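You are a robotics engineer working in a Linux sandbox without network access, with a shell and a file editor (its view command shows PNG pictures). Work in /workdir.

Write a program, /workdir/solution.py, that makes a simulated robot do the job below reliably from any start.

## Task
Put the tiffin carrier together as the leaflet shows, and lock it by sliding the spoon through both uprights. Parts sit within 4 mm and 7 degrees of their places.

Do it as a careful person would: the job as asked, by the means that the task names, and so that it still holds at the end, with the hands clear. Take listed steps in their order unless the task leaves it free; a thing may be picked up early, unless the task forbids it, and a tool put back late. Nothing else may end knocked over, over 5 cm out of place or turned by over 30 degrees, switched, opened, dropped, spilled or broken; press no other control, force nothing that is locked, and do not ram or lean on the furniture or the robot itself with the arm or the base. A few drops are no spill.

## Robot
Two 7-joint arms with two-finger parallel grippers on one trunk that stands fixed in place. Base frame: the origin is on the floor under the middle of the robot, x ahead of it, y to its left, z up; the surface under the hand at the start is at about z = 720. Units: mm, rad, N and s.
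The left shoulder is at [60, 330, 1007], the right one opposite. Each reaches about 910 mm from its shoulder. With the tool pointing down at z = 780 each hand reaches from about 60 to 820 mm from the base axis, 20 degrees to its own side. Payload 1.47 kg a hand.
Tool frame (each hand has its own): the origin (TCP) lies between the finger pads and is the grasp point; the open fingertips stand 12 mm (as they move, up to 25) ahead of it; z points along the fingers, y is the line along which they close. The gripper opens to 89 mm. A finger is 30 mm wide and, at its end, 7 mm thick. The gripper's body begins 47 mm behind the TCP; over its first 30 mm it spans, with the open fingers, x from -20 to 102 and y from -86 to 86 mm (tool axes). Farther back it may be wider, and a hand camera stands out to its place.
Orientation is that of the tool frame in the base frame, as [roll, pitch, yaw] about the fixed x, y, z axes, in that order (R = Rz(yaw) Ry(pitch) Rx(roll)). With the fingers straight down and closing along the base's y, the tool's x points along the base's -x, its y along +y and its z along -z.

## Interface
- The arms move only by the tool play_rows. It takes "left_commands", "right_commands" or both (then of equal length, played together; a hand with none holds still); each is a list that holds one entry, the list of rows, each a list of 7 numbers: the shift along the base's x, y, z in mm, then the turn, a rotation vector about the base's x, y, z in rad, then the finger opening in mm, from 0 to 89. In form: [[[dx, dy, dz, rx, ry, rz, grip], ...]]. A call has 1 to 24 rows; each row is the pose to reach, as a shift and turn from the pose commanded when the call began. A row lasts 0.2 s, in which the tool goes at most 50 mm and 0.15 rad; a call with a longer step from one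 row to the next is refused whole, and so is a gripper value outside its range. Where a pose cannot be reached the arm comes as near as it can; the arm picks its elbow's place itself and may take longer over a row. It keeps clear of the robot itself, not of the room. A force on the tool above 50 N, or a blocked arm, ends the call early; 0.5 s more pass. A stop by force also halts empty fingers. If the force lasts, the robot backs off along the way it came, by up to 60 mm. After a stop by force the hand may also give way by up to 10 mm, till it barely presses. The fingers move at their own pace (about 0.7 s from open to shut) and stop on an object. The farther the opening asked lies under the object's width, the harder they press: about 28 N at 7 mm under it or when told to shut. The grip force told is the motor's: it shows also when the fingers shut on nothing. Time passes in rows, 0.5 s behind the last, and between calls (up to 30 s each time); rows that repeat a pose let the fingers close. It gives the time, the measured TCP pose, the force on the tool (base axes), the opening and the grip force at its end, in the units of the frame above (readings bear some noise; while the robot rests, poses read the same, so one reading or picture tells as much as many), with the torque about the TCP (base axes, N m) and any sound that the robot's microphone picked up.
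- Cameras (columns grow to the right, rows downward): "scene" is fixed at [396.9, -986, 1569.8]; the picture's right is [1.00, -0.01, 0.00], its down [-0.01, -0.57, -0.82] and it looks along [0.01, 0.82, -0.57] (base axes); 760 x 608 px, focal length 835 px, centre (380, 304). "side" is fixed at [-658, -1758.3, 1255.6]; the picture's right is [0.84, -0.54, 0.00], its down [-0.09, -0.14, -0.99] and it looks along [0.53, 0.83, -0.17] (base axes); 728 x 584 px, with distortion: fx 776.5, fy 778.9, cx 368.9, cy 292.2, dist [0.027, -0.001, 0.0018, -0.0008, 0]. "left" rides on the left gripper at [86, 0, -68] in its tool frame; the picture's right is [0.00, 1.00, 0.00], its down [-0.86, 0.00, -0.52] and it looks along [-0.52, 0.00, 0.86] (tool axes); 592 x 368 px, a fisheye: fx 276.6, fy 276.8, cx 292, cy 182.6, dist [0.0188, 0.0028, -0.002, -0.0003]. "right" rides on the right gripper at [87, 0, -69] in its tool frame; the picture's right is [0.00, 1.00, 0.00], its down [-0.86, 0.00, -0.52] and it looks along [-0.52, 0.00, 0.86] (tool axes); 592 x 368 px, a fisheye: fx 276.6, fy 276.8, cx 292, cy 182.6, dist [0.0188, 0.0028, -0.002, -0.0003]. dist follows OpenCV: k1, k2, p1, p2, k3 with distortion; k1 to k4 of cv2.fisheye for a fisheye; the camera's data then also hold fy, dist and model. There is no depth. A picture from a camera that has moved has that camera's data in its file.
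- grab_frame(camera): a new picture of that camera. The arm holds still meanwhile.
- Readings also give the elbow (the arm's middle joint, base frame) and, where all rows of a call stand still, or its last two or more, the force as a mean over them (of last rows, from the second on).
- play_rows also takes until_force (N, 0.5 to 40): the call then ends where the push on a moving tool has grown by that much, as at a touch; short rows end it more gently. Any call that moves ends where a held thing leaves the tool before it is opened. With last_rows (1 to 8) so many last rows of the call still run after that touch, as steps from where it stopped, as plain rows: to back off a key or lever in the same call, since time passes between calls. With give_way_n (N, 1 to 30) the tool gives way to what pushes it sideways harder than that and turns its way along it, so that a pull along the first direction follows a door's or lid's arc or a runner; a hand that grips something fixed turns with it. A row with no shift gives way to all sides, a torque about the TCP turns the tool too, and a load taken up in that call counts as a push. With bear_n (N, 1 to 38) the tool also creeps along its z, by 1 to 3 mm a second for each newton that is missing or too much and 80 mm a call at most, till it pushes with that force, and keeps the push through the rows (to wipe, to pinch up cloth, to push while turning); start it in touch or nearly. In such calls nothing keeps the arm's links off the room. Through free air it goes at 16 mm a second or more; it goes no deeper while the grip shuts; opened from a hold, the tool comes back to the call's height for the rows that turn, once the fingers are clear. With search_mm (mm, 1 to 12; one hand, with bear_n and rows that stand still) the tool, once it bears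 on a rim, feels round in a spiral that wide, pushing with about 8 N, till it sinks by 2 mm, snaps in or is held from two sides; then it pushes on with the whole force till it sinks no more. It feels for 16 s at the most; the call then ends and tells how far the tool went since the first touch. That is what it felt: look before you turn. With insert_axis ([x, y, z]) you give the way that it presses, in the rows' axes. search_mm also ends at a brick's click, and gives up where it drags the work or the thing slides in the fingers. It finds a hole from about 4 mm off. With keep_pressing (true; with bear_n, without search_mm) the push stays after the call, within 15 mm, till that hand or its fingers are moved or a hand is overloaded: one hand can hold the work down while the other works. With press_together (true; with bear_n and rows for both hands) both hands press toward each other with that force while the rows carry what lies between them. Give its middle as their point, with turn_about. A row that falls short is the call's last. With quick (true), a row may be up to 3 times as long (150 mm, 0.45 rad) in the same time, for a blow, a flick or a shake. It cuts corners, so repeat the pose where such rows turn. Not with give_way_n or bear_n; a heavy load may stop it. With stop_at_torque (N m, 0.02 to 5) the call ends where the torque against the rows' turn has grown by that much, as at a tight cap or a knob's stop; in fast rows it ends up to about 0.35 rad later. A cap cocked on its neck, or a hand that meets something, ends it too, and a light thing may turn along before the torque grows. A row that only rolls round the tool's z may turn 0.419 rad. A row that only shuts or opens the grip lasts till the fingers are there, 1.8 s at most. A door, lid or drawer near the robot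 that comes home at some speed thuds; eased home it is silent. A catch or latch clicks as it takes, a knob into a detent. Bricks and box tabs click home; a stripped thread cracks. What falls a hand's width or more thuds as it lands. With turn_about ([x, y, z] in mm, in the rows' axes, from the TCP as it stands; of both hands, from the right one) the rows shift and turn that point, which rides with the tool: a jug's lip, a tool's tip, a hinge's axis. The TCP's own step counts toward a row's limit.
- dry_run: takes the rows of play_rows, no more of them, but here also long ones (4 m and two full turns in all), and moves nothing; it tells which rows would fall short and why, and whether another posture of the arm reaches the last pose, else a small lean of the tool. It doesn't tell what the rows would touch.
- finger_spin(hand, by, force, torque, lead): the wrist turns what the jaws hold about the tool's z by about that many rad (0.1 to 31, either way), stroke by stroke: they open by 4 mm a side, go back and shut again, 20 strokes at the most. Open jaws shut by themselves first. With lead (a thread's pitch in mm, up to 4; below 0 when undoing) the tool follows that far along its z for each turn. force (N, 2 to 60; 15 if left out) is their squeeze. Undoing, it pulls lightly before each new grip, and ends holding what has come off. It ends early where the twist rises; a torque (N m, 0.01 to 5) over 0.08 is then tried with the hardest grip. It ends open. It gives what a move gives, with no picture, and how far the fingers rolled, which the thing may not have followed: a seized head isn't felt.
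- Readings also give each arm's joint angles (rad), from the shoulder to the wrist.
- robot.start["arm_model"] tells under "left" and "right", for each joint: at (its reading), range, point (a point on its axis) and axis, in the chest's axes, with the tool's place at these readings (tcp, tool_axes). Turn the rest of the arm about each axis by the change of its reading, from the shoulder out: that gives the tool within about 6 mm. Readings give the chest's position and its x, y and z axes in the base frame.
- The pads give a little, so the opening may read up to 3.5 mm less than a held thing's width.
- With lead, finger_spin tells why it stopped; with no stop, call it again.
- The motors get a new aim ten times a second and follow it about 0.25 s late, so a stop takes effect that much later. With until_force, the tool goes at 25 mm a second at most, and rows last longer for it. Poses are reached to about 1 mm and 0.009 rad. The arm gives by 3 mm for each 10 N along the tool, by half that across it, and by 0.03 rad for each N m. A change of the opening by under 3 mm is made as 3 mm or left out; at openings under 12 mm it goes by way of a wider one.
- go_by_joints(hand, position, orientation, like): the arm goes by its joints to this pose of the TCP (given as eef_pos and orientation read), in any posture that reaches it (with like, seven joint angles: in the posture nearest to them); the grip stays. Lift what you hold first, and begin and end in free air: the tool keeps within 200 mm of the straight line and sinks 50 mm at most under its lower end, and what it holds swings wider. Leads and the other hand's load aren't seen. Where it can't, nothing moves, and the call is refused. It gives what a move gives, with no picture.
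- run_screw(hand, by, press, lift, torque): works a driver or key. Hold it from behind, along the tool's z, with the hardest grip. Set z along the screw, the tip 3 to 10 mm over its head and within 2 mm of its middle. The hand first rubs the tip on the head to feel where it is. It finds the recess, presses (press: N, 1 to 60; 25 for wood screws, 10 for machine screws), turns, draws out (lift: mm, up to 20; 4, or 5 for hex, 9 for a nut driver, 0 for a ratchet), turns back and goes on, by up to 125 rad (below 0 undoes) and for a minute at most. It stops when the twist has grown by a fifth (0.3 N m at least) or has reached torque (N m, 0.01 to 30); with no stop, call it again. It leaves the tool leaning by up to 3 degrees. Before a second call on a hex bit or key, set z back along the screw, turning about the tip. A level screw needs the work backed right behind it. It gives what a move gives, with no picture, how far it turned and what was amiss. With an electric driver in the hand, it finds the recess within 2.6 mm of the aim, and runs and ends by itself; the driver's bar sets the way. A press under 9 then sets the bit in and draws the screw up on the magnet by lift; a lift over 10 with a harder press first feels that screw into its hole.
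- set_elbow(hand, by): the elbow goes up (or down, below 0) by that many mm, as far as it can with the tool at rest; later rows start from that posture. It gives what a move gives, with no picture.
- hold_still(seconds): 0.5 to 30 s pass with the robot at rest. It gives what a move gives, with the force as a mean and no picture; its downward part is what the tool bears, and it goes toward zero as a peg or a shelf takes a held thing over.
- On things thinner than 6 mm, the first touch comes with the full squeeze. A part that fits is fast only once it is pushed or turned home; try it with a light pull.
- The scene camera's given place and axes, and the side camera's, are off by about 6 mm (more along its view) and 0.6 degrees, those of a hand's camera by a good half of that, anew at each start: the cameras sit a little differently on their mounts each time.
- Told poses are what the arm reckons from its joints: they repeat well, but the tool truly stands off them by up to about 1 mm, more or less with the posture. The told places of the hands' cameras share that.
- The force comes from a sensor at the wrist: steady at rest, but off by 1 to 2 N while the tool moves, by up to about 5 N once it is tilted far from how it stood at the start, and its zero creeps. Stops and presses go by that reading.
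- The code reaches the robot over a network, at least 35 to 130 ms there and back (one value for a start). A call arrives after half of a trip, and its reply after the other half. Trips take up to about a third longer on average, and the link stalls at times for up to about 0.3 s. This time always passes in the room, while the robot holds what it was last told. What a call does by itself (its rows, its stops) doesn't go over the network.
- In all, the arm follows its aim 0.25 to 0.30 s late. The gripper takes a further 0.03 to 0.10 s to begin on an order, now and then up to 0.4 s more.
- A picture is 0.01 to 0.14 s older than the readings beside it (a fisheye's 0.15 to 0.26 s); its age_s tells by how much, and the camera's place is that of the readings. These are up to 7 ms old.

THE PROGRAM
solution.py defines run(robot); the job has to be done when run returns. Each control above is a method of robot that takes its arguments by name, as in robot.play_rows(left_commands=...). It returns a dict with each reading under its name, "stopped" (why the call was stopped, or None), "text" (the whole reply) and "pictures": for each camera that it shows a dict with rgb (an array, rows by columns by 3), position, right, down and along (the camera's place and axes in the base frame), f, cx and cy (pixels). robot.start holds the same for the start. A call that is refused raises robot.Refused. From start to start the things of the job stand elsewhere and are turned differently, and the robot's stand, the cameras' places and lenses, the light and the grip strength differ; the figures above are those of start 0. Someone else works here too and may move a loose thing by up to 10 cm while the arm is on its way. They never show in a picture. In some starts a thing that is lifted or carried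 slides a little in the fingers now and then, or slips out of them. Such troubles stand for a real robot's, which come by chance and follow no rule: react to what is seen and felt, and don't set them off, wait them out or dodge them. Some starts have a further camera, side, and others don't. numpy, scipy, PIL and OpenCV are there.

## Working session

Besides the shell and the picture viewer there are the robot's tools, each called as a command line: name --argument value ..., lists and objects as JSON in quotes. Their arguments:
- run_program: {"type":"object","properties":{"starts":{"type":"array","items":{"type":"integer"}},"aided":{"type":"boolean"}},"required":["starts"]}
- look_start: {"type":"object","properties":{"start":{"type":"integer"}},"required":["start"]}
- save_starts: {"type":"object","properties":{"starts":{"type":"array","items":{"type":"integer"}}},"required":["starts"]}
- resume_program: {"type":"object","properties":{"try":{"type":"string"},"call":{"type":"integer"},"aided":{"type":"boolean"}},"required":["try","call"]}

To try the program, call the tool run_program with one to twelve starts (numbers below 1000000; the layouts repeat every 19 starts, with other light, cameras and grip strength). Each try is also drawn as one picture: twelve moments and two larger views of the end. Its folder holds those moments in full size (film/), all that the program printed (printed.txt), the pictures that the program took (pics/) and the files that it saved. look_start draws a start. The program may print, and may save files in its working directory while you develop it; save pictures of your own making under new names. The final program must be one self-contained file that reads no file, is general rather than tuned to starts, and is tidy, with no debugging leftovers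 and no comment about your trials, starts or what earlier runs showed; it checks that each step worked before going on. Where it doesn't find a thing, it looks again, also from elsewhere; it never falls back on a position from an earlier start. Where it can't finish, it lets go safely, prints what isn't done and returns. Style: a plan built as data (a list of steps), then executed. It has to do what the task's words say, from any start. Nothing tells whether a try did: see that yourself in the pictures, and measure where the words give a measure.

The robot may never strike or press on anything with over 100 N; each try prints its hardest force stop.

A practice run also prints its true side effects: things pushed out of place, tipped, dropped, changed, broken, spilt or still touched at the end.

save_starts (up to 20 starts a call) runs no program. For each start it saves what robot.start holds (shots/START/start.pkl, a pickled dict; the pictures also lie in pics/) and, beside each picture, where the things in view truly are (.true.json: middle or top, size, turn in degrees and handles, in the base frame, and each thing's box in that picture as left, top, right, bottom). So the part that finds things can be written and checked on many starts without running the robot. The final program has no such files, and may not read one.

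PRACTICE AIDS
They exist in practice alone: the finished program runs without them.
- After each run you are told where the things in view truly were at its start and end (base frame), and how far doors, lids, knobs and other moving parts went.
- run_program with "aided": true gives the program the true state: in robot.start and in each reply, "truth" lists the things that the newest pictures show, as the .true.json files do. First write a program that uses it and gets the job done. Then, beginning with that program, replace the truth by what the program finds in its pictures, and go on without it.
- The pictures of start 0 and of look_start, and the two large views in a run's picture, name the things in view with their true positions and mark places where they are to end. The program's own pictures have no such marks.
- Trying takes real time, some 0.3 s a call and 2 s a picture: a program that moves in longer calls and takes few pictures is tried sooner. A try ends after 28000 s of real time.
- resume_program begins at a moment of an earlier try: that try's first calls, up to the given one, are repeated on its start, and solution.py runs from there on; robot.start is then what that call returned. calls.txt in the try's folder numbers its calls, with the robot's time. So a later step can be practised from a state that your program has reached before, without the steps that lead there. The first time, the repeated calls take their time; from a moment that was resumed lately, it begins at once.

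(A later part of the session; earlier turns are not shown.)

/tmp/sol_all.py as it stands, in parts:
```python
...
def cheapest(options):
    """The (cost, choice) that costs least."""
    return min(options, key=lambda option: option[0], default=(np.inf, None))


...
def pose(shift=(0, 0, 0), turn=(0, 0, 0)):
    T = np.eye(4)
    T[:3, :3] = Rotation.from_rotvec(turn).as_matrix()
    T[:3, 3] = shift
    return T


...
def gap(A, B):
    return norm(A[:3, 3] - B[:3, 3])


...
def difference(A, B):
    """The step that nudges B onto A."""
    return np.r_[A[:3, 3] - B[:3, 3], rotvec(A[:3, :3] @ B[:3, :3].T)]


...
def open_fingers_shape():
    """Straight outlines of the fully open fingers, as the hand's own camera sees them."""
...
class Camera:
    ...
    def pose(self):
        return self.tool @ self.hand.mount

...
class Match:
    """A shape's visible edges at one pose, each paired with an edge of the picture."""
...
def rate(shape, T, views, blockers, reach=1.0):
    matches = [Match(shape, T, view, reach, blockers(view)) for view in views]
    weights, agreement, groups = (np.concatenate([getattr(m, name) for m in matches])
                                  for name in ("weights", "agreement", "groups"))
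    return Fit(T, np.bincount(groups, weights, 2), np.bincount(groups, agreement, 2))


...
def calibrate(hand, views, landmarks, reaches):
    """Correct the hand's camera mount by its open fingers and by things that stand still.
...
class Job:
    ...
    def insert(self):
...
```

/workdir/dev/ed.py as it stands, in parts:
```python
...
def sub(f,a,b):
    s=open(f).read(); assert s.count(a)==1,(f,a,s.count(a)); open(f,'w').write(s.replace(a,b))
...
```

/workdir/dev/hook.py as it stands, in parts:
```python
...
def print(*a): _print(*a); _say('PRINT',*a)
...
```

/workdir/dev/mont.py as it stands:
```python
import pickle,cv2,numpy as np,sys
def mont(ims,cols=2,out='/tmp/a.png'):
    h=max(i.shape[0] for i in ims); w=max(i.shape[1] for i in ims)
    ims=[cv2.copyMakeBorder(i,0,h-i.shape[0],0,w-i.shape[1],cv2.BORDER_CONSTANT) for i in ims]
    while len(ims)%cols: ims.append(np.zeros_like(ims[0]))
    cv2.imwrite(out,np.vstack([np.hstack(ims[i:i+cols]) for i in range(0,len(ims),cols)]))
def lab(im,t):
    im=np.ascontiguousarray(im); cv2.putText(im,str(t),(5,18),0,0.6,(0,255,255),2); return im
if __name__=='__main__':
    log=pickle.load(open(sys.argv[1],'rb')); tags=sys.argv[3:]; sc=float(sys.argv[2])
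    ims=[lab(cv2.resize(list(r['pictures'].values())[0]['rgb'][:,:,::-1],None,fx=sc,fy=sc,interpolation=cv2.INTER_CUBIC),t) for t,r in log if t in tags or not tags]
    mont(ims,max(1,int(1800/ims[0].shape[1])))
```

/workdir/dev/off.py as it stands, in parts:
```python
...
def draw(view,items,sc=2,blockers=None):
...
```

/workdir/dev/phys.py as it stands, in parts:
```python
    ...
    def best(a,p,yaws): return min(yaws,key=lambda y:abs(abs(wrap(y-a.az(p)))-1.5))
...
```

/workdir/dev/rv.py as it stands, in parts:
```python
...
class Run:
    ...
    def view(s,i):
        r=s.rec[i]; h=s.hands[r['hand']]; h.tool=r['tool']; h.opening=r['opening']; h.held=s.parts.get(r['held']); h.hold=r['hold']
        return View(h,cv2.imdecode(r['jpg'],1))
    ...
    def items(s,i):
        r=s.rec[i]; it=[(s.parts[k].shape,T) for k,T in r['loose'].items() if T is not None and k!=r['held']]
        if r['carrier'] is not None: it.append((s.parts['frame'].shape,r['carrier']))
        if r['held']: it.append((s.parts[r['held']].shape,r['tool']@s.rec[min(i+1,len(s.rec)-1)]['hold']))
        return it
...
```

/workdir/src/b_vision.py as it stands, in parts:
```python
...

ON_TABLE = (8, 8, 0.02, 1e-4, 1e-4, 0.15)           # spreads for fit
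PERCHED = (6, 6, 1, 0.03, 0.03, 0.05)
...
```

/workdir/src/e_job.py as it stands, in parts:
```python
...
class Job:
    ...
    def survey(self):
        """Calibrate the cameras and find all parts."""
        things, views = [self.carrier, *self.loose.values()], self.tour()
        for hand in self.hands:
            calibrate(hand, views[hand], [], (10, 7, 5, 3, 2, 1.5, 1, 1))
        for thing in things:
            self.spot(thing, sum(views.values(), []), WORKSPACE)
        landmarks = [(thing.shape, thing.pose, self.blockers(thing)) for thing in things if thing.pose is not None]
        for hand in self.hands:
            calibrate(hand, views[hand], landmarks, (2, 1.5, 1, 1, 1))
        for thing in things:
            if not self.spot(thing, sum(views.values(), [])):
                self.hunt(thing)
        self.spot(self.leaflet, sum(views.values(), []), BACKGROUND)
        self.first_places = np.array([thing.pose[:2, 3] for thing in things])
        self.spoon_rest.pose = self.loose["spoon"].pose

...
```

View /tmp/a.png

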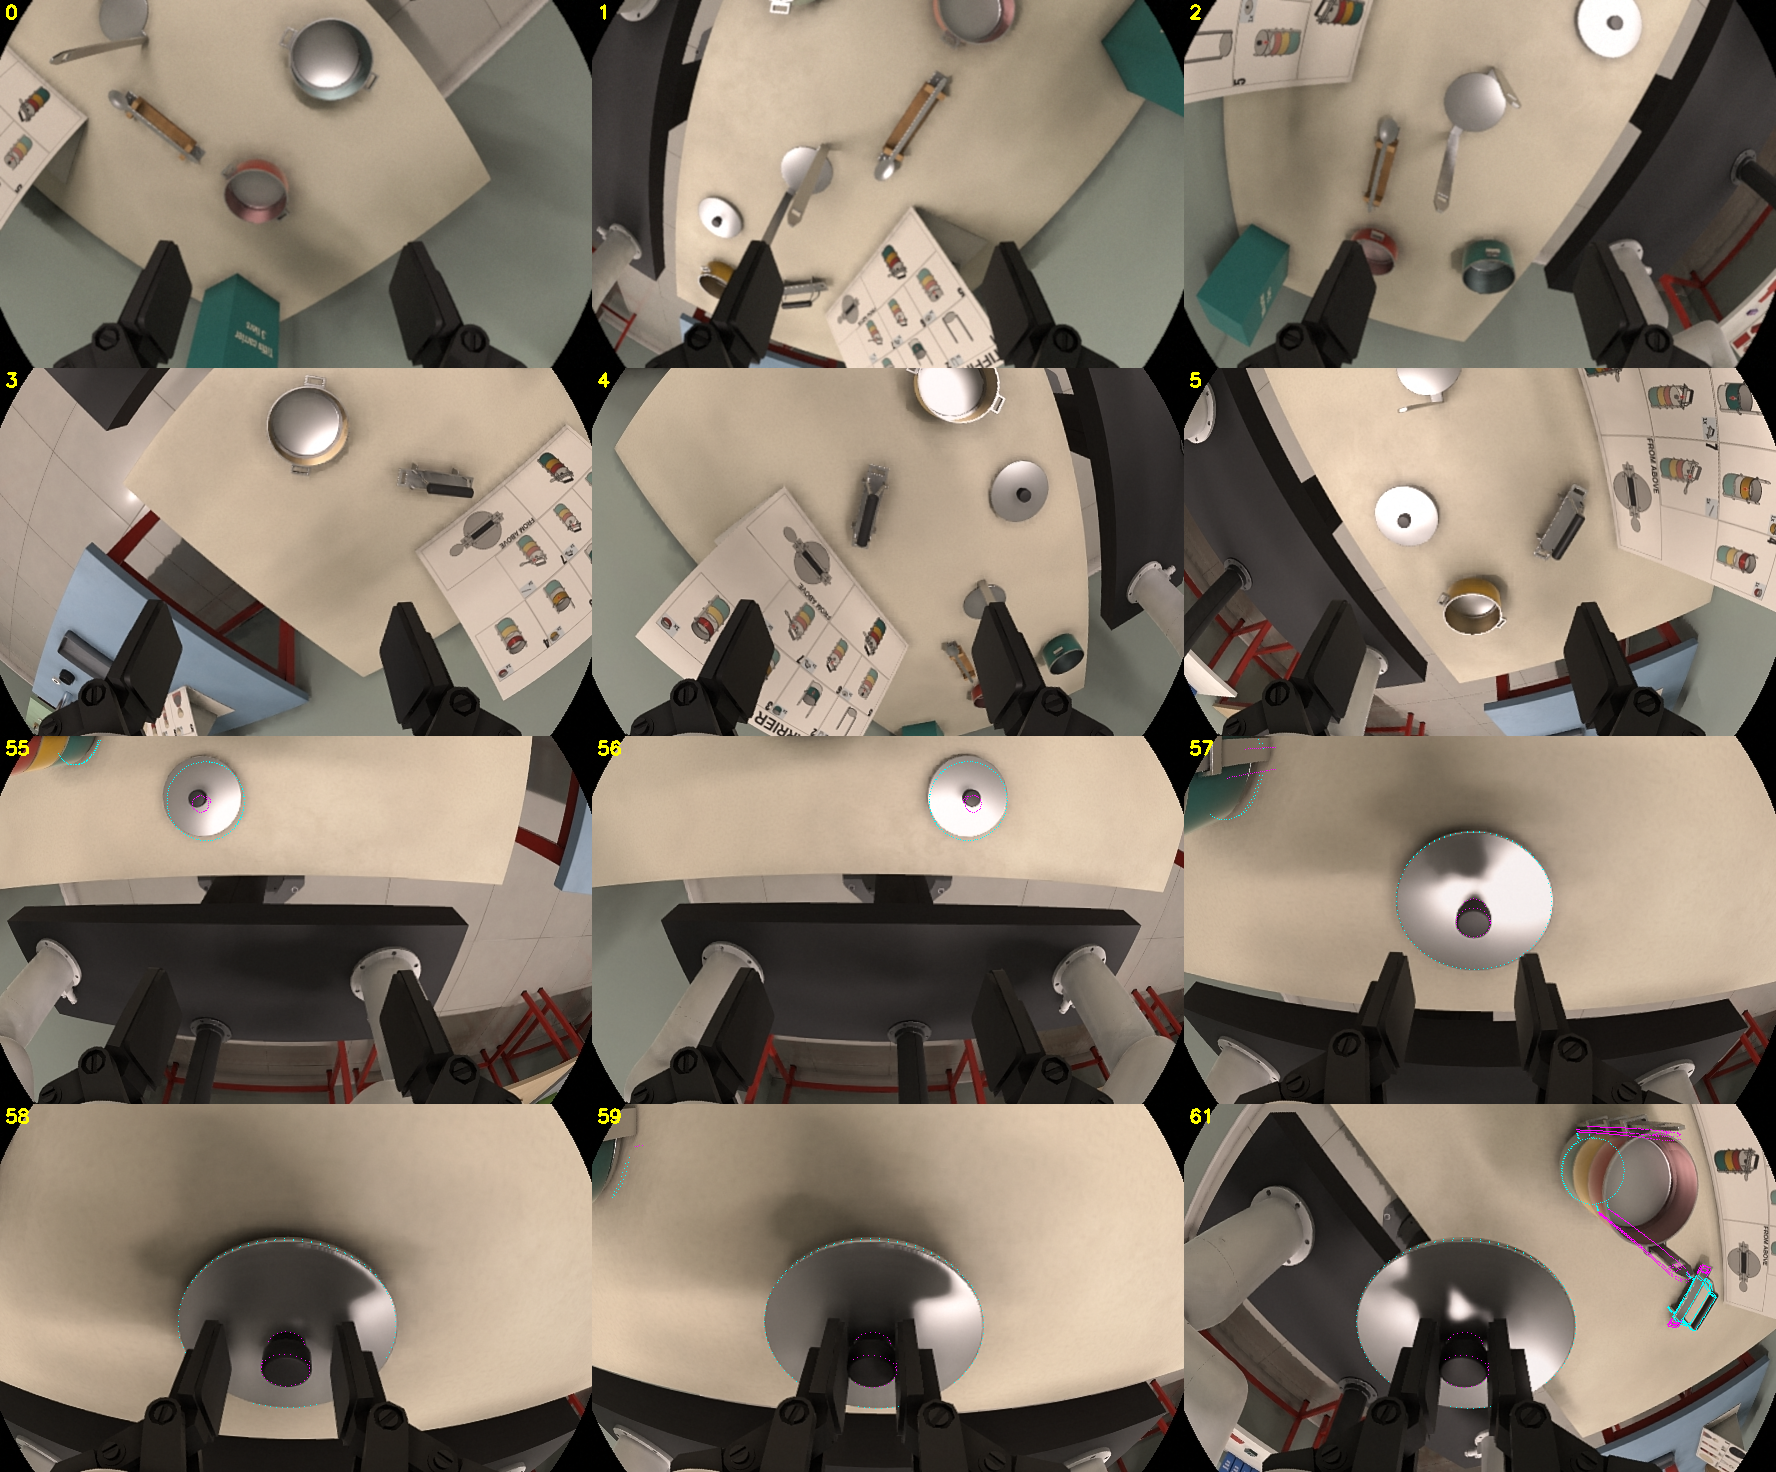

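```bash
cd /workdir; cat dev/off.py; cat > dev/t_cal.py <<'E'
import sys; sys.path.insert(0,'/workdir/dev')
from rv import *
def show(h): 
    d=difference(inv(h.told_mount)@h.mount,np.eye(4)); return np.round(d*[1,1,1,57.3,57.3,57.3],2)
if __name__=='__main__':
  for name in sorted(glob.glob('/workdir/runs/02[0-2]_*')):
    try: R=Run(name)
    except Exception as e: continue
    print(name[-8:],*[show(h) for h in R.hands.values()])
E
python dev/t_cal.py
```

```text
import sys,pickle,glob,time
sys.path.insert(0,'/workdir/dev')
src=''.join(open(f).read() for f in sorted(glob.glob('/workdir/src/*.py')))
open('/tmp/sol_all.py','w').write(src)
sys.path.insert(0,'/tmp')
from sol_all import *
from mont import mont,lab
np.set_printoptions(precision=2,suppress=True,linewidth=160)
class Fake:
    class Refused(Exception): pass
    def __init__(s,start): s.start=start
def truth_of(tr):
    out={}
    for t in tr:
        n=t['name'].replace('tiffin','').strip(); out[n]=t
    return out
def load_survey(n):
    start,log=pickle.load(open(f'/workdir/runs/008_start{n}/survey.pkl','rb'))
    rb=Fake(start); hands={k:Hand(rb,k) for k in ('left','right')}; views={'left':[],'right':[]}
    for k,tool,rgb,op in log:
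        h=hands[k]; h.tool=tool; h.opening=op; views[k].append(View(h,rgb))
    return start,hands,views
def draw(view,items,sc=2,blockers=None):
    im=cv2.resize(view.rgb[:,:,::-1],None,fx=sc,fy=sc,interpolation=cv2.INTER_CUBIC).copy()
    for shape,T in items:
        p,_,w,key=shape.outline(apply(inv(T),view.pose[:3,3])); p=apply(T,p)
        if not len(p): continue
        s=view.sees(p,blockers(view) if blockers else ())
        for (u,v),k in zip(view.project(p[s]),key[s]):
            x,y=int(round((u+.5)*sc-.5)),int(round((v+.5)*sc-.5))
            im[y:y+1+(sc>2),x:x+1+(sc>2)]=(255,0,255) if k else (255,255,0)
    return im
start101 [ 0.69 -4.28 -7.05 -0.43 -0.26  0.18] [ 0.33 -2.56 -2.55  0.08  0.29  0.12]
start116 [ -1.76  -3.   -10.92  -0.44   0.24  -0.01] [-2.16 -2.87 -1.27 -0.11  0.34 -0.19]
start120 [ 2.29  0.17 -7.04  0.1   0.22 -0.21] [ 3.   -1.78 -4.65 -0.08  0.28 -0.3 ]
start122 [ 0.98  1.73  2.61 -0.17  0.33  0.16] [ 3.22  2.72  2.26 -0.25  0.13  0.2 ]
start123 [ 1.33 -1.93 -4.82 -0.33  0.23  0.28] [-5.96  2.64 -0.94  0.03  0.06 -0.13]
start124 [-2.69  2.58 -0.04  0.15  0.03 -0.02] [ 1.64  4.06  3.11 -0.44 -0.1   0.16]
start125 [ 1.4   2.44 -9.27 -0.37 -0.    0.27] [-0.37 -2.12  6.22 -0.2   0.13 -0.09]
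start126 [ 2.3  -0.73  0.38  0.05 -0.16  0.01] [-2.63  1.27  1.41 -0.05  0.08 -0.4 ]
start127 [ 1.06 -1.9  -8.92 -0.19  0.16  0.  ] [-0.75  3.47 -4.41  0.01  0.01  0.16]
start128 [-3.45 -2.58  2.32  0.04  0.15  0.13] [ 1.12 -1.73 -9.77 -0.07  0.31  0.11]
start129 [ 2.68  1.41 -1.34 -0.12  0.47  0.27] [-0.01 -2.64  3.55 -0.32  0.2   0.3 ]
start130 [ 5.78 -3.57 -2.61 -0.1   0.16 -0.1 ] [-1.49 -0.94 -6.71  0.18  0.38 -0.2 ]
start124 [-2.73  2.59 -0.05  0.16  0.04 -0.04] [ 1.63  4.01  3.13 -0.47 -0.09  0.15]
start125 [ 1.41  2.44 -9.27 -0.37 -0.01  0.27] [-0.34 -2.06  6.21 -0.15  0.14 -0.05]
start128 [-3.46 -2.68  2.36 -0.02  0.14  0.12] [ 1.31 -1.71 -9.77 -0.07  0.23  0.12]
start131 [ 0.81 -2.55  1.78 -0.07 -0.13  0.26] [-1.78  3.25  0.3   0.02  0.05 -0.09]
start132 [ 6.31  4.35  3.01 -0.49  0.01 -0.2 ] [ 1.61 -3.86  5.05  0.01  0.29 -0.15]
start133 [-0.85  2.38 -2.66 -0.19  0.31 -0.32] [ 2.82  3.94 -5.68 -0.27  0.   -0.35]
start134 [-3.22 -1.03 -1.71 -0.17  0.28 -0.15] [ 3.08 -0.69  1.2  -0.26  0.14  0.23]
start135 [-4.14 -3.4  -0.39 -0.26 -0.06  0.05] [ 4.88  0.27 -0.84 -0.15 -0.12  0.07]
start136 [ 1.8  -0.93 -6.79  0.13 -0.1   0.1 ] [ 0.26 -2.4   0.48  0.06  0.14  0.06]
start137 [-0.83 -1.78 -6.18 -0.08 -0.   -0.37] [ 1.15 -0.34  1.55 -0.23  0.19 -0.41]
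start138 [ 0.51  0.1   1.76 -0.29 -0.01  0.08] [-1.4  -1.2  -0.04  0.1  -0.16 -0.26]
start139 [-0.52  0.67  1.25  0.33  0.16 -0.13] [-1.55 -0.87  1.22 -0.06  0.29  0.03]
start140 [ 1.39 -3.98  3.31 -0.07 -0.04 -0.03] [ 3.63 -3.03 -4.14 -0.3  -0.17 -0.18]
start141 [ 1.32 -1.59  9.35 -0.41 -0.17 -0.15] [ 0.43  2.8  -6.35  0.13  0.05 -0.14]
start142 [-3.8  -2.93 -5.9  -0.01  0.27 -0.13] [ 0.26 -4.18 -5.38 -0.1   0.15 -0.33]
start143 [ 0.7  -0.33 -3.91 -0.15  0.32 -0.06] [ 1.54 -1.18 -1.67 -0.11  0.11  0.1 ]
start144 [ 0.03  0.37 -2.41 -0.36  0.6   0.42] [ 2.38  2.14  1.69 -0.34  0.6  -0.2 ]
start145 [-0.71  0.48 -2.28  0.04  0.47  0.09] [-1.36  2.15 -7.57  0.22  0.09 -0.07]
start146 [ 0.04 -4.21  3.88 -0.21 -0.07  0.1 ] [ 0.81  2.15 -5.5   0.13 -0.11 -0.11]
start147 [-2.69 -0.49 -0.18  0.03  0.22  0.17] [ 0.72  1.7   2.74 -0.06  0.5  -0.05]
start148 [-2.33 -2.7   1.89 -0.2   0.43 -0.11] [ 0.77  0.47 -3.16 -0.35  0.06 -0.39]
start149 [-3.45  0.14 -4.21  0.03  0.24 -0.08] [ 0.79 -0.83  0.37 -0.21  0.09  0.1 ]
start150 [ 0.72  0.09 -6.36 -0.12  0.54 -0.18] [ 3.    6.4  -4.6   0.16  0.32 -0.35]
start151 [ 4.19  2.93  1.14  0.04  0.06 -0.31] [ 2.18  1.35  0.31 -0.08  0.16  0.06]
```

```bash
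cd /workdir; cat > /tmp/c1.py <<'E'
import sys; sys.path.insert(0,'/workdir/dev')
from t_cal import *
R=Run('022_start140'); F=open_fingers_shape()
ims=[]
for i in (0,3,4,5):
    v=R.view(i); ims.append(lab(draw(v,[(F,v.tool)],4)[800:1472,300:2100],i))
mont(ims,1)
for hn,ids in (('left',(0,1,2)),('right',(3,4,5))):
    h=R.hands[hn]; print(hn,'final',show(h)); views=[R.view(i) for i in ids]
    print(rate(F,views[0].tool,views[:1],lambda v:()))
    h.mount=h.told_mount
    for r in (10,7,5,3,2,1.5,1,1):
        calibrate(h,views,[],(r,)); f=[rate(F,v.tool,[v],lambda v:()) for v in views]; print(r,show(h),[round(x.confirmed[0]/x.shown[0],2) for x in f])
E
python /tmp/c1.py
```

```text
left final [ 1.39 -3.98  3.31 -0.07 -0.04 -0.03]
Fit(pose=array([[  -0.73,   -0.69,    0.  ,  399.9 ],
       [  -0.69,    0.73,    0.  ,  430.6 ],
       [  -0.  ,    0.  ,   -1.  , 1060.4 ],
       [   0.  ,    0.  ,    0.  ,    1.  ]]), shown=array([121.95,   0.  ]), confirmed=array([115.93,   0.  ]))
10 [ 1.26 -3.27  2.6   0.04  0.01 -0.03] [np.float64(0.79), np.float64(0.66), np.float64(0.7)]
7 [ 1.32 -3.72  3.06  0.05  0.02 -0.02] [np.float64(0.94), np.float64(0.82), np.float64(0.78)]
5 [ 1.3  -3.75  3.13  0.05  0.02 -0.04] [np.float64(0.95), np.float64(0.83), np.float64(0.78)]
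3 [ 1.25 -3.76  3.19  0.05  0.02 -0.05] [np.float64(0.95), np.float64(0.83), np.float64(0.78)]
2 [ 1.2  -3.76  3.22  0.05  0.03 -0.07] [np.float64(0.95), np.float64(0.83), np.float64(0.78)]
1.5 [ 1.16 -3.78  3.23  0.05  0.05 -0.08] [np.float64(0.95), np.float64(0.83), np.float64(0.78)]
1 [ 1.05 -3.78  3.23  0.05  0.09 -0.1 ] [np.float64(0.95), np.float64(0.83), np.float64(0.78)]
1 [ 1.05 -3.78  3.23  0.05  0.09 -0.09] [np.float64(0.95), np.float64(0.83), np.float64(0.78)]
right final [ 3.63 -3.03 -4.14 -0.3  -0.17 -0.18]
Fit(pose=array([[  -0.74,    0.67,    0.  ,  400.2 ],
       [   0.67,    0.74,    0.  , -299.6 ],
       [   0.  ,    0.  ,   -1.  , 1060.2 ],
       [   0.  ,    0.  ,    0.  ,    1.  ]]), shown=array([121.52,   0.  ]), confirmed=array([58.31,  0.  ]))
10 [ 2.33 -1.25 -4.99 -0.01  0.04 -0.  ] [np.float64(0.28), np.float64(0.23), np.float64(0.27)]
7 [ 2.55 -1.2  -5.41 -0.03  0.02 -0.11] [np.float64(0.29), np.float64(0.25), np.float64(0.28)]
5 [ 2.56 -1.3  -5.53 -0.04 -0.   -0.19] [np.float64(0.29), np.float64(0.25), np.float64(0.27)]
3 [ 2.63 -1.38 -5.37 -0.05 -0.03 -0.28] [np.float64(0.31), np.float64(0.27), np.float64(0.29)]
2 [ 2.76 -1.38 -5.03 -0.05 -0.05 -0.37] [np.float64(0.35), np.float64(0.29), np.float64(0.32)]
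1.5 [ 2.87 -1.51 -4.91 -0.04 -0.07 -0.43] [np.float64(0.39), np.float64(0.32), np.float64(0.35)]
1 [ 2.92 -1.77 -4.86 -0.03 -0.08 -0.51] [np.float64(0.44), np.float64(0.36), np.float64(0.38)]
1 [ 3.11 -2.07 -4.78  0.01 -0.09 -0.45] [np.float64(0.47), np.float64(0.39), np.float64(0.42)]
```

View /tmp/a.png

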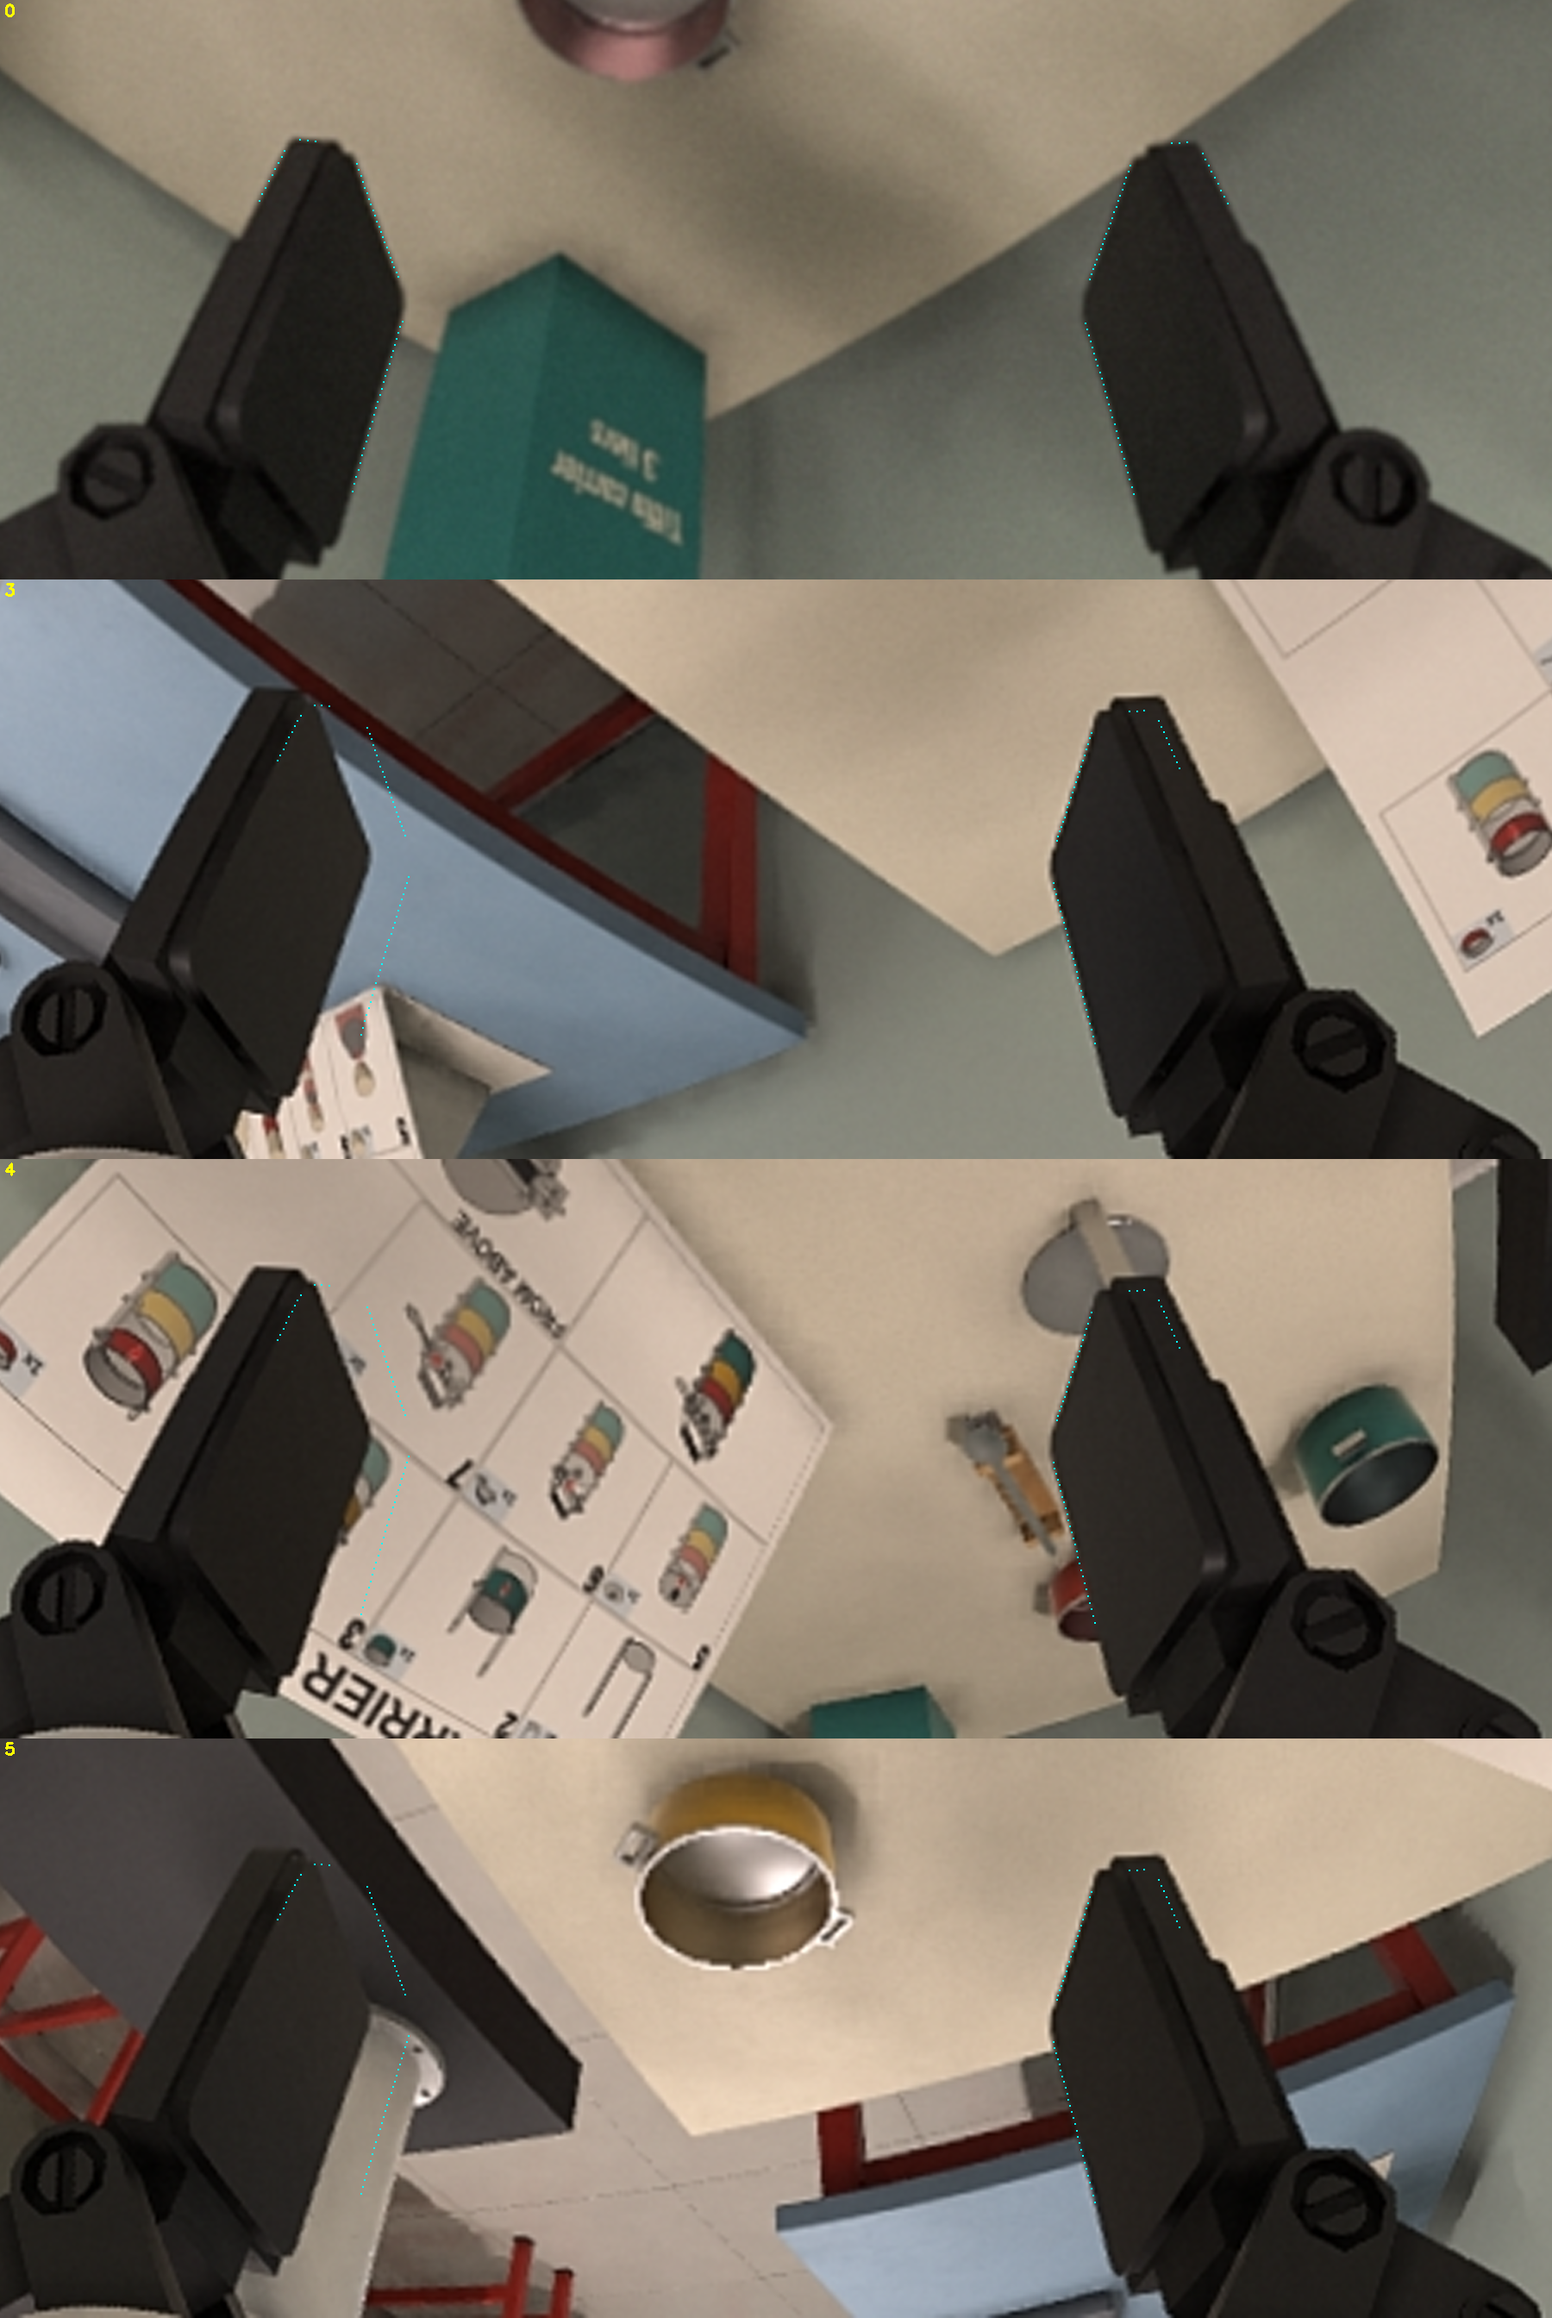

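```bash
cd /workdir; cat > /tmp/c2.py <<'E'
import sys; sys.path.insert(0,'/workdir/dev')
from t_cal import *
F=open_fingers_shape()
for name in sorted(glob.glob('/workdir/runs/0[12]*_*')):
    try: R=Run(name)
    except Exception as e: continue
    if len(R.rec)<6 or R.rec[0]['opening']<85: continue
    out=[]
    for hn,ids in (('left',(0,1,2)),('right',(3,4,5))):
        h=R.hands[hn]; views=[R.view(i) for i in ids]
        f=[rate(F,v.tool,[v],lambda v:()) for v in views]; out.append(np.mean([x.confirmed[0]/x.shown[0] for x in f]))
    if min(out)<0.72: print(name[-12:],np.array(out))
E
python /tmp/c2.py; python - <<'E'
import sys; sys.path.insert(0,'/workdir/dev')
from t_cal import *
R=Run('022_start140')
for k,v in R.start['pictures'].items():
    if k in('left','right'): print(k,{a:b for a,b in v.items() if a!='rgb'})
E
```

```text
/012_start27 [0.88 0.39]
015_start111 [0.13 0.86]
022_start140 [0.85 0.43]
022_start151 [0.35 0.86]
right {'position': array([ 359.9, -123. , 1067.4]), 'right': array([-0.,  1.,  0.]), 'down': array([ 0.86, -0.  ,  0.52]), 'along': array([ 0.52,  0.  , -0.86]), 'f': 276.6, 'cx': 292.0, 'cy': 182.6, 'fy': 276.8, 'dist': array([ 0.02,  0.  , -0.  , -0.  ]), 'model': 'fisheye', 'age_s': 0.187}
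left {'position': array([ 457.3,  347.9, 1100.4]), 'right': array([-0.,  1., -0.]), 'down': array([0.86, 0.  , 0.52]), 'along': array([ 0.52,  0.  , -0.86]), 'f': 276.6, 'cx': 292.0, 'cy': 182.6, 'fy': 276.8, 'dist': array([ 0.02,  0.  , -0.  , -0.  ]), 'model': 'fisheye', 'age_s': 0.154}
```

```bash
cd /workdir; cp -r src /tmp/src_022; cat dev/ed.py
PYTHONPATH=dev:$PYTHONPATH python - <<'E'
from ed import *
sub(V,'''ON_TABLE = (8, 8,''','''def find_fingers(hand, views):
    """Calibrate by the open fingers alone, from several guesses, and keep the mount that fits them best."""
    fingers, mounts = open_fingers_shape(), []
    for shift in itertools.product((-6, 0, 6), (-6, 0, 6), (-10, 0, 10)):
        hand.mount = hand.told_mount @ pose(shift)
        calibrate(hand, views, [], (7, 5, 3, 2, 1.5, 1, 1))
        mounts.append((-sum(Match(fingers, view.tool, view, 1, ()).agreement.sum() for view in views), hand.mount))
    hand.mount = cheapest(mounts)[1]


ON_TABLE = (8, 8,''')
sub(J,'calibrate(hand, views[hand], [], (10, 7, 5, 3, 2, 1.5, 1, 1))','find_fingers(hand, views[hand])')
E
cat > /tmp/c3.py <<'E'
import sys; sys.path.insert(0,'/workdir/dev')
from t_cal import *
F=open_fingers_shape(); rng=np.random.default_rng(0)
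names=['/workdir/runs/'+n for n in ('012_start27','015_start111','022_start140','022_start151')]+sorted(glob.glob('/workdir/runs/02[12]*_*'))
for name in names:
    R=Run(name); out=[]
    for hn,ids in (('left',(0,1,2)),('right',(3,4,5))):
        h=R.hands[hn]; views=[R.view(i) for i in ids]; old=h.mount
        t=time.time(); find_fingers(h,views); t=time.time()-t; m=h.mount
        q=np.mean([(lambda x:x.confirmed[0]/x.shown[0])(rate(F,v.tool,[v],lambda v:())) for v in views])
        s=show(h); told=h.told_mount
        h.told_mount=m@pose(rng.choice([-1,1],3)*[9,9,16]); find_fingers(h,views)
        out+=[s[:3],'q %.2f d %.1f far %.1f'%(q,gap(old,m),gap(m,h.mount))]
    print(name[-12:],*out,'%.1fs'%t)
E
python /tmp/c3.py
```

```text
G='/workdir/src/a_geometry.py'; V='/workdir/src/b_vision.py'; P='/workdir/src/c_parts.py'; H='/workdir/src/d_hand.py'; J='/workdir/src/e_job.py'; K='/workdir/dev/hook.py'
def sub(f,a,b):
    s=open(f).read(); assert s.count(a)==1,(f,a,s.count(a)); open(f,'w').write(s.replace(a,b))
def between(f,a,b,new):
    s=open(f).read(); i=s.index(a); j=s.index(b,i); open(f,'w').write(s[:i]+new+s[j:])
/012_start27 [ 0.01 -2.89 -5.93] q 0.88 d 0.6 far 0.2 [-0.38  1.47  1.12] q 0.91 d 1.9 far 5.1 1.3s
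015_start111 [2.45 3.68 0.23] q 0.89 d 4.4 far 1.0 [-0.97  0.76  5.19] q 0.86 d 0.5 far 0.2 1.3s
022_start140 [ 1.04 -3.78  3.23] q 0.86 d 0.4 far 0.1 [5.81 0.6  3.95] q 0.89 d 9.1 far 0.2 1.4s
022_start151 [ 7.32  2.19 -5.81] q 0.86 d 7.7 far 0.2 [2.33 1.42 0.28] q 0.86 d 0.2 far 0.2 1.2s
021_start124 [-2.72  2.29  0.07] q 0.88 d 0.3 far 0.4 [1.5  4.62 2.91] q 0.85 d 0.7 far 0.1 1.4s
021_start125 [ 1.17  2.76 -9.38] q 0.90 d 0.4 far 0.5 [-0.12 -1.92  6.14] q 0.86 d 0.3 far 0.4 1.4s
021_start128 [-3.3  -2.79  2.4 ] q 0.89 d 0.2 far 0.4 [ 1.63 -1.64 -9.8 ] q 0.84 d 0.3 far 5.6 1.4s
021_start131 [ 0.26 -2.38  1.71] q 0.92 d 0.6 far 0.3 [-1.58  3.25  0.29] q 0.86 d 0.2 far 0.3 1.4s
021_start132 [6.19 5.02 2.76] q 0.84 d 0.7 far 0.2 [ 2.06 -3.86  5.07] q 0.87 d 0.5 far 0.4 1.4s
021_start133 [-0.35  2.63 -2.75] q 0.86 d 0.6 far 0.2 [ 2.94  4.46 -5.87] q 0.86 d 0.6 far 0.4 1.4s
021_start134 [-2.68 -0.96 -1.77] q 0.87 d 0.5 far 0.1 [ 3.11 -0.37  1.09] q 0.86 d 0.3 far 0.2 1.4s
021_start135 [-4.36 -2.83 -0.6 ] q 0.88 d 0.6 far 0.2 [ 4.59  0.41 -0.9 ] q 0.85 d 0.3 far 0.4 1.4s
021_start136 [ 1.49 -1.07 -6.72] q 0.86 d 0.4 far 0.2 [ 0.49 -2.61  0.57] q 0.90 d 0.3 far 0.4 1.4s
021_start137 [-0.71 -1.62 -6.24] q 0.90 d 0.2 far 0.2 [ 1.82 -0.16  1.49] q 0.85 d 0.7 far 0.4 1.5s
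021_start138 [0.43 0.47 1.63] q 0.86 d 0.4 far 0.2 [-1.35 -1.21 -0.04] q 0.84 d 0.0 far 0.4 1.3s
021_start139 [-0.28  0.15  1.45] q 0.84 d 0.6 far 0.4 [-1.04 -0.75  1.16] q 0.84 d 0.5 far 0.3 1.3s
022_start140 [ 1.04 -3.78  3.23] q 0.86 d 0.4 far 0.4 [5.81 0.6  3.95] q 0.89 d 9.1 far 0.4 1.4s
022_start141 [ 0.98 -1.25  9.21] q 0.87 d 0.5 far 0.5 [ 0.59  2.74 -6.33] q 0.88 d 0.2 far 0.2 1.4s
022_start142 [-3.36 -3.02 -5.88] q 0.85 d 0.4 far 0.4 [ 0.74 -4.06 -5.43] q 0.86 d 0.5 far 0.3 1.4s
022_start143 [ 1.1  -0.22 -3.93] q 0.90 d 0.4 far 0.0 [ 1.76 -0.96 -1.75] q 0.84 d 0.3 far 0.3 1.3s
022_start144 [ 0.58  0.99 -2.63] q 0.85 d 0.9 far 0.2 [3.4  2.43 1.64] q 0.86 d 1.1 far 0.4 1.4s
022_start145 [-0.12  0.5  -2.29] q 0.90 d 0.6 far 0.2 [-1.02  1.71 -7.42] q 0.87 d 0.6 far 0.3 1.5s
022_start146 [-0.21 -4.02  3.81] q 0.87 d 0.3 far 0.4 [ 0.75  1.97 -5.44] q 0.86 d 0.2 far 0.3 1.3s
022_start147 [-2.5  -0.57 -0.16] q 0.85 d 0.2 far 0.2 [1.56 1.63 2.77] q 0.88 d 0.8 far 0.0 1.3s
022_start148 [-1.72 -2.43  1.75] q 0.89 d 0.7 far 0.6 [ 1.24  0.91 -3.3 ] q 0.84 d 0.7 far 0.4 1.3s
022_start149 [-3.04  0.02 -4.19] q 0.90 d 0.4 far 0.5 [ 0.88 -0.69  0.31] q 0.85 d 0.2 far 0.5 1.4s
022_start150 [ 1.57  0.13 -6.36] q 0.92 d 0.9 far 0.1 [ 3.71  6.11 -4.48] q 0.85 d 0.8 far 0.4 1.4s
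022_start151 [ 7.32  2.19 -5.81] q 0.86 d 7.7 far 0.5 [2.33 1.42 0.28] q 0.86 d 0.2 far 0.3 1.4s
```

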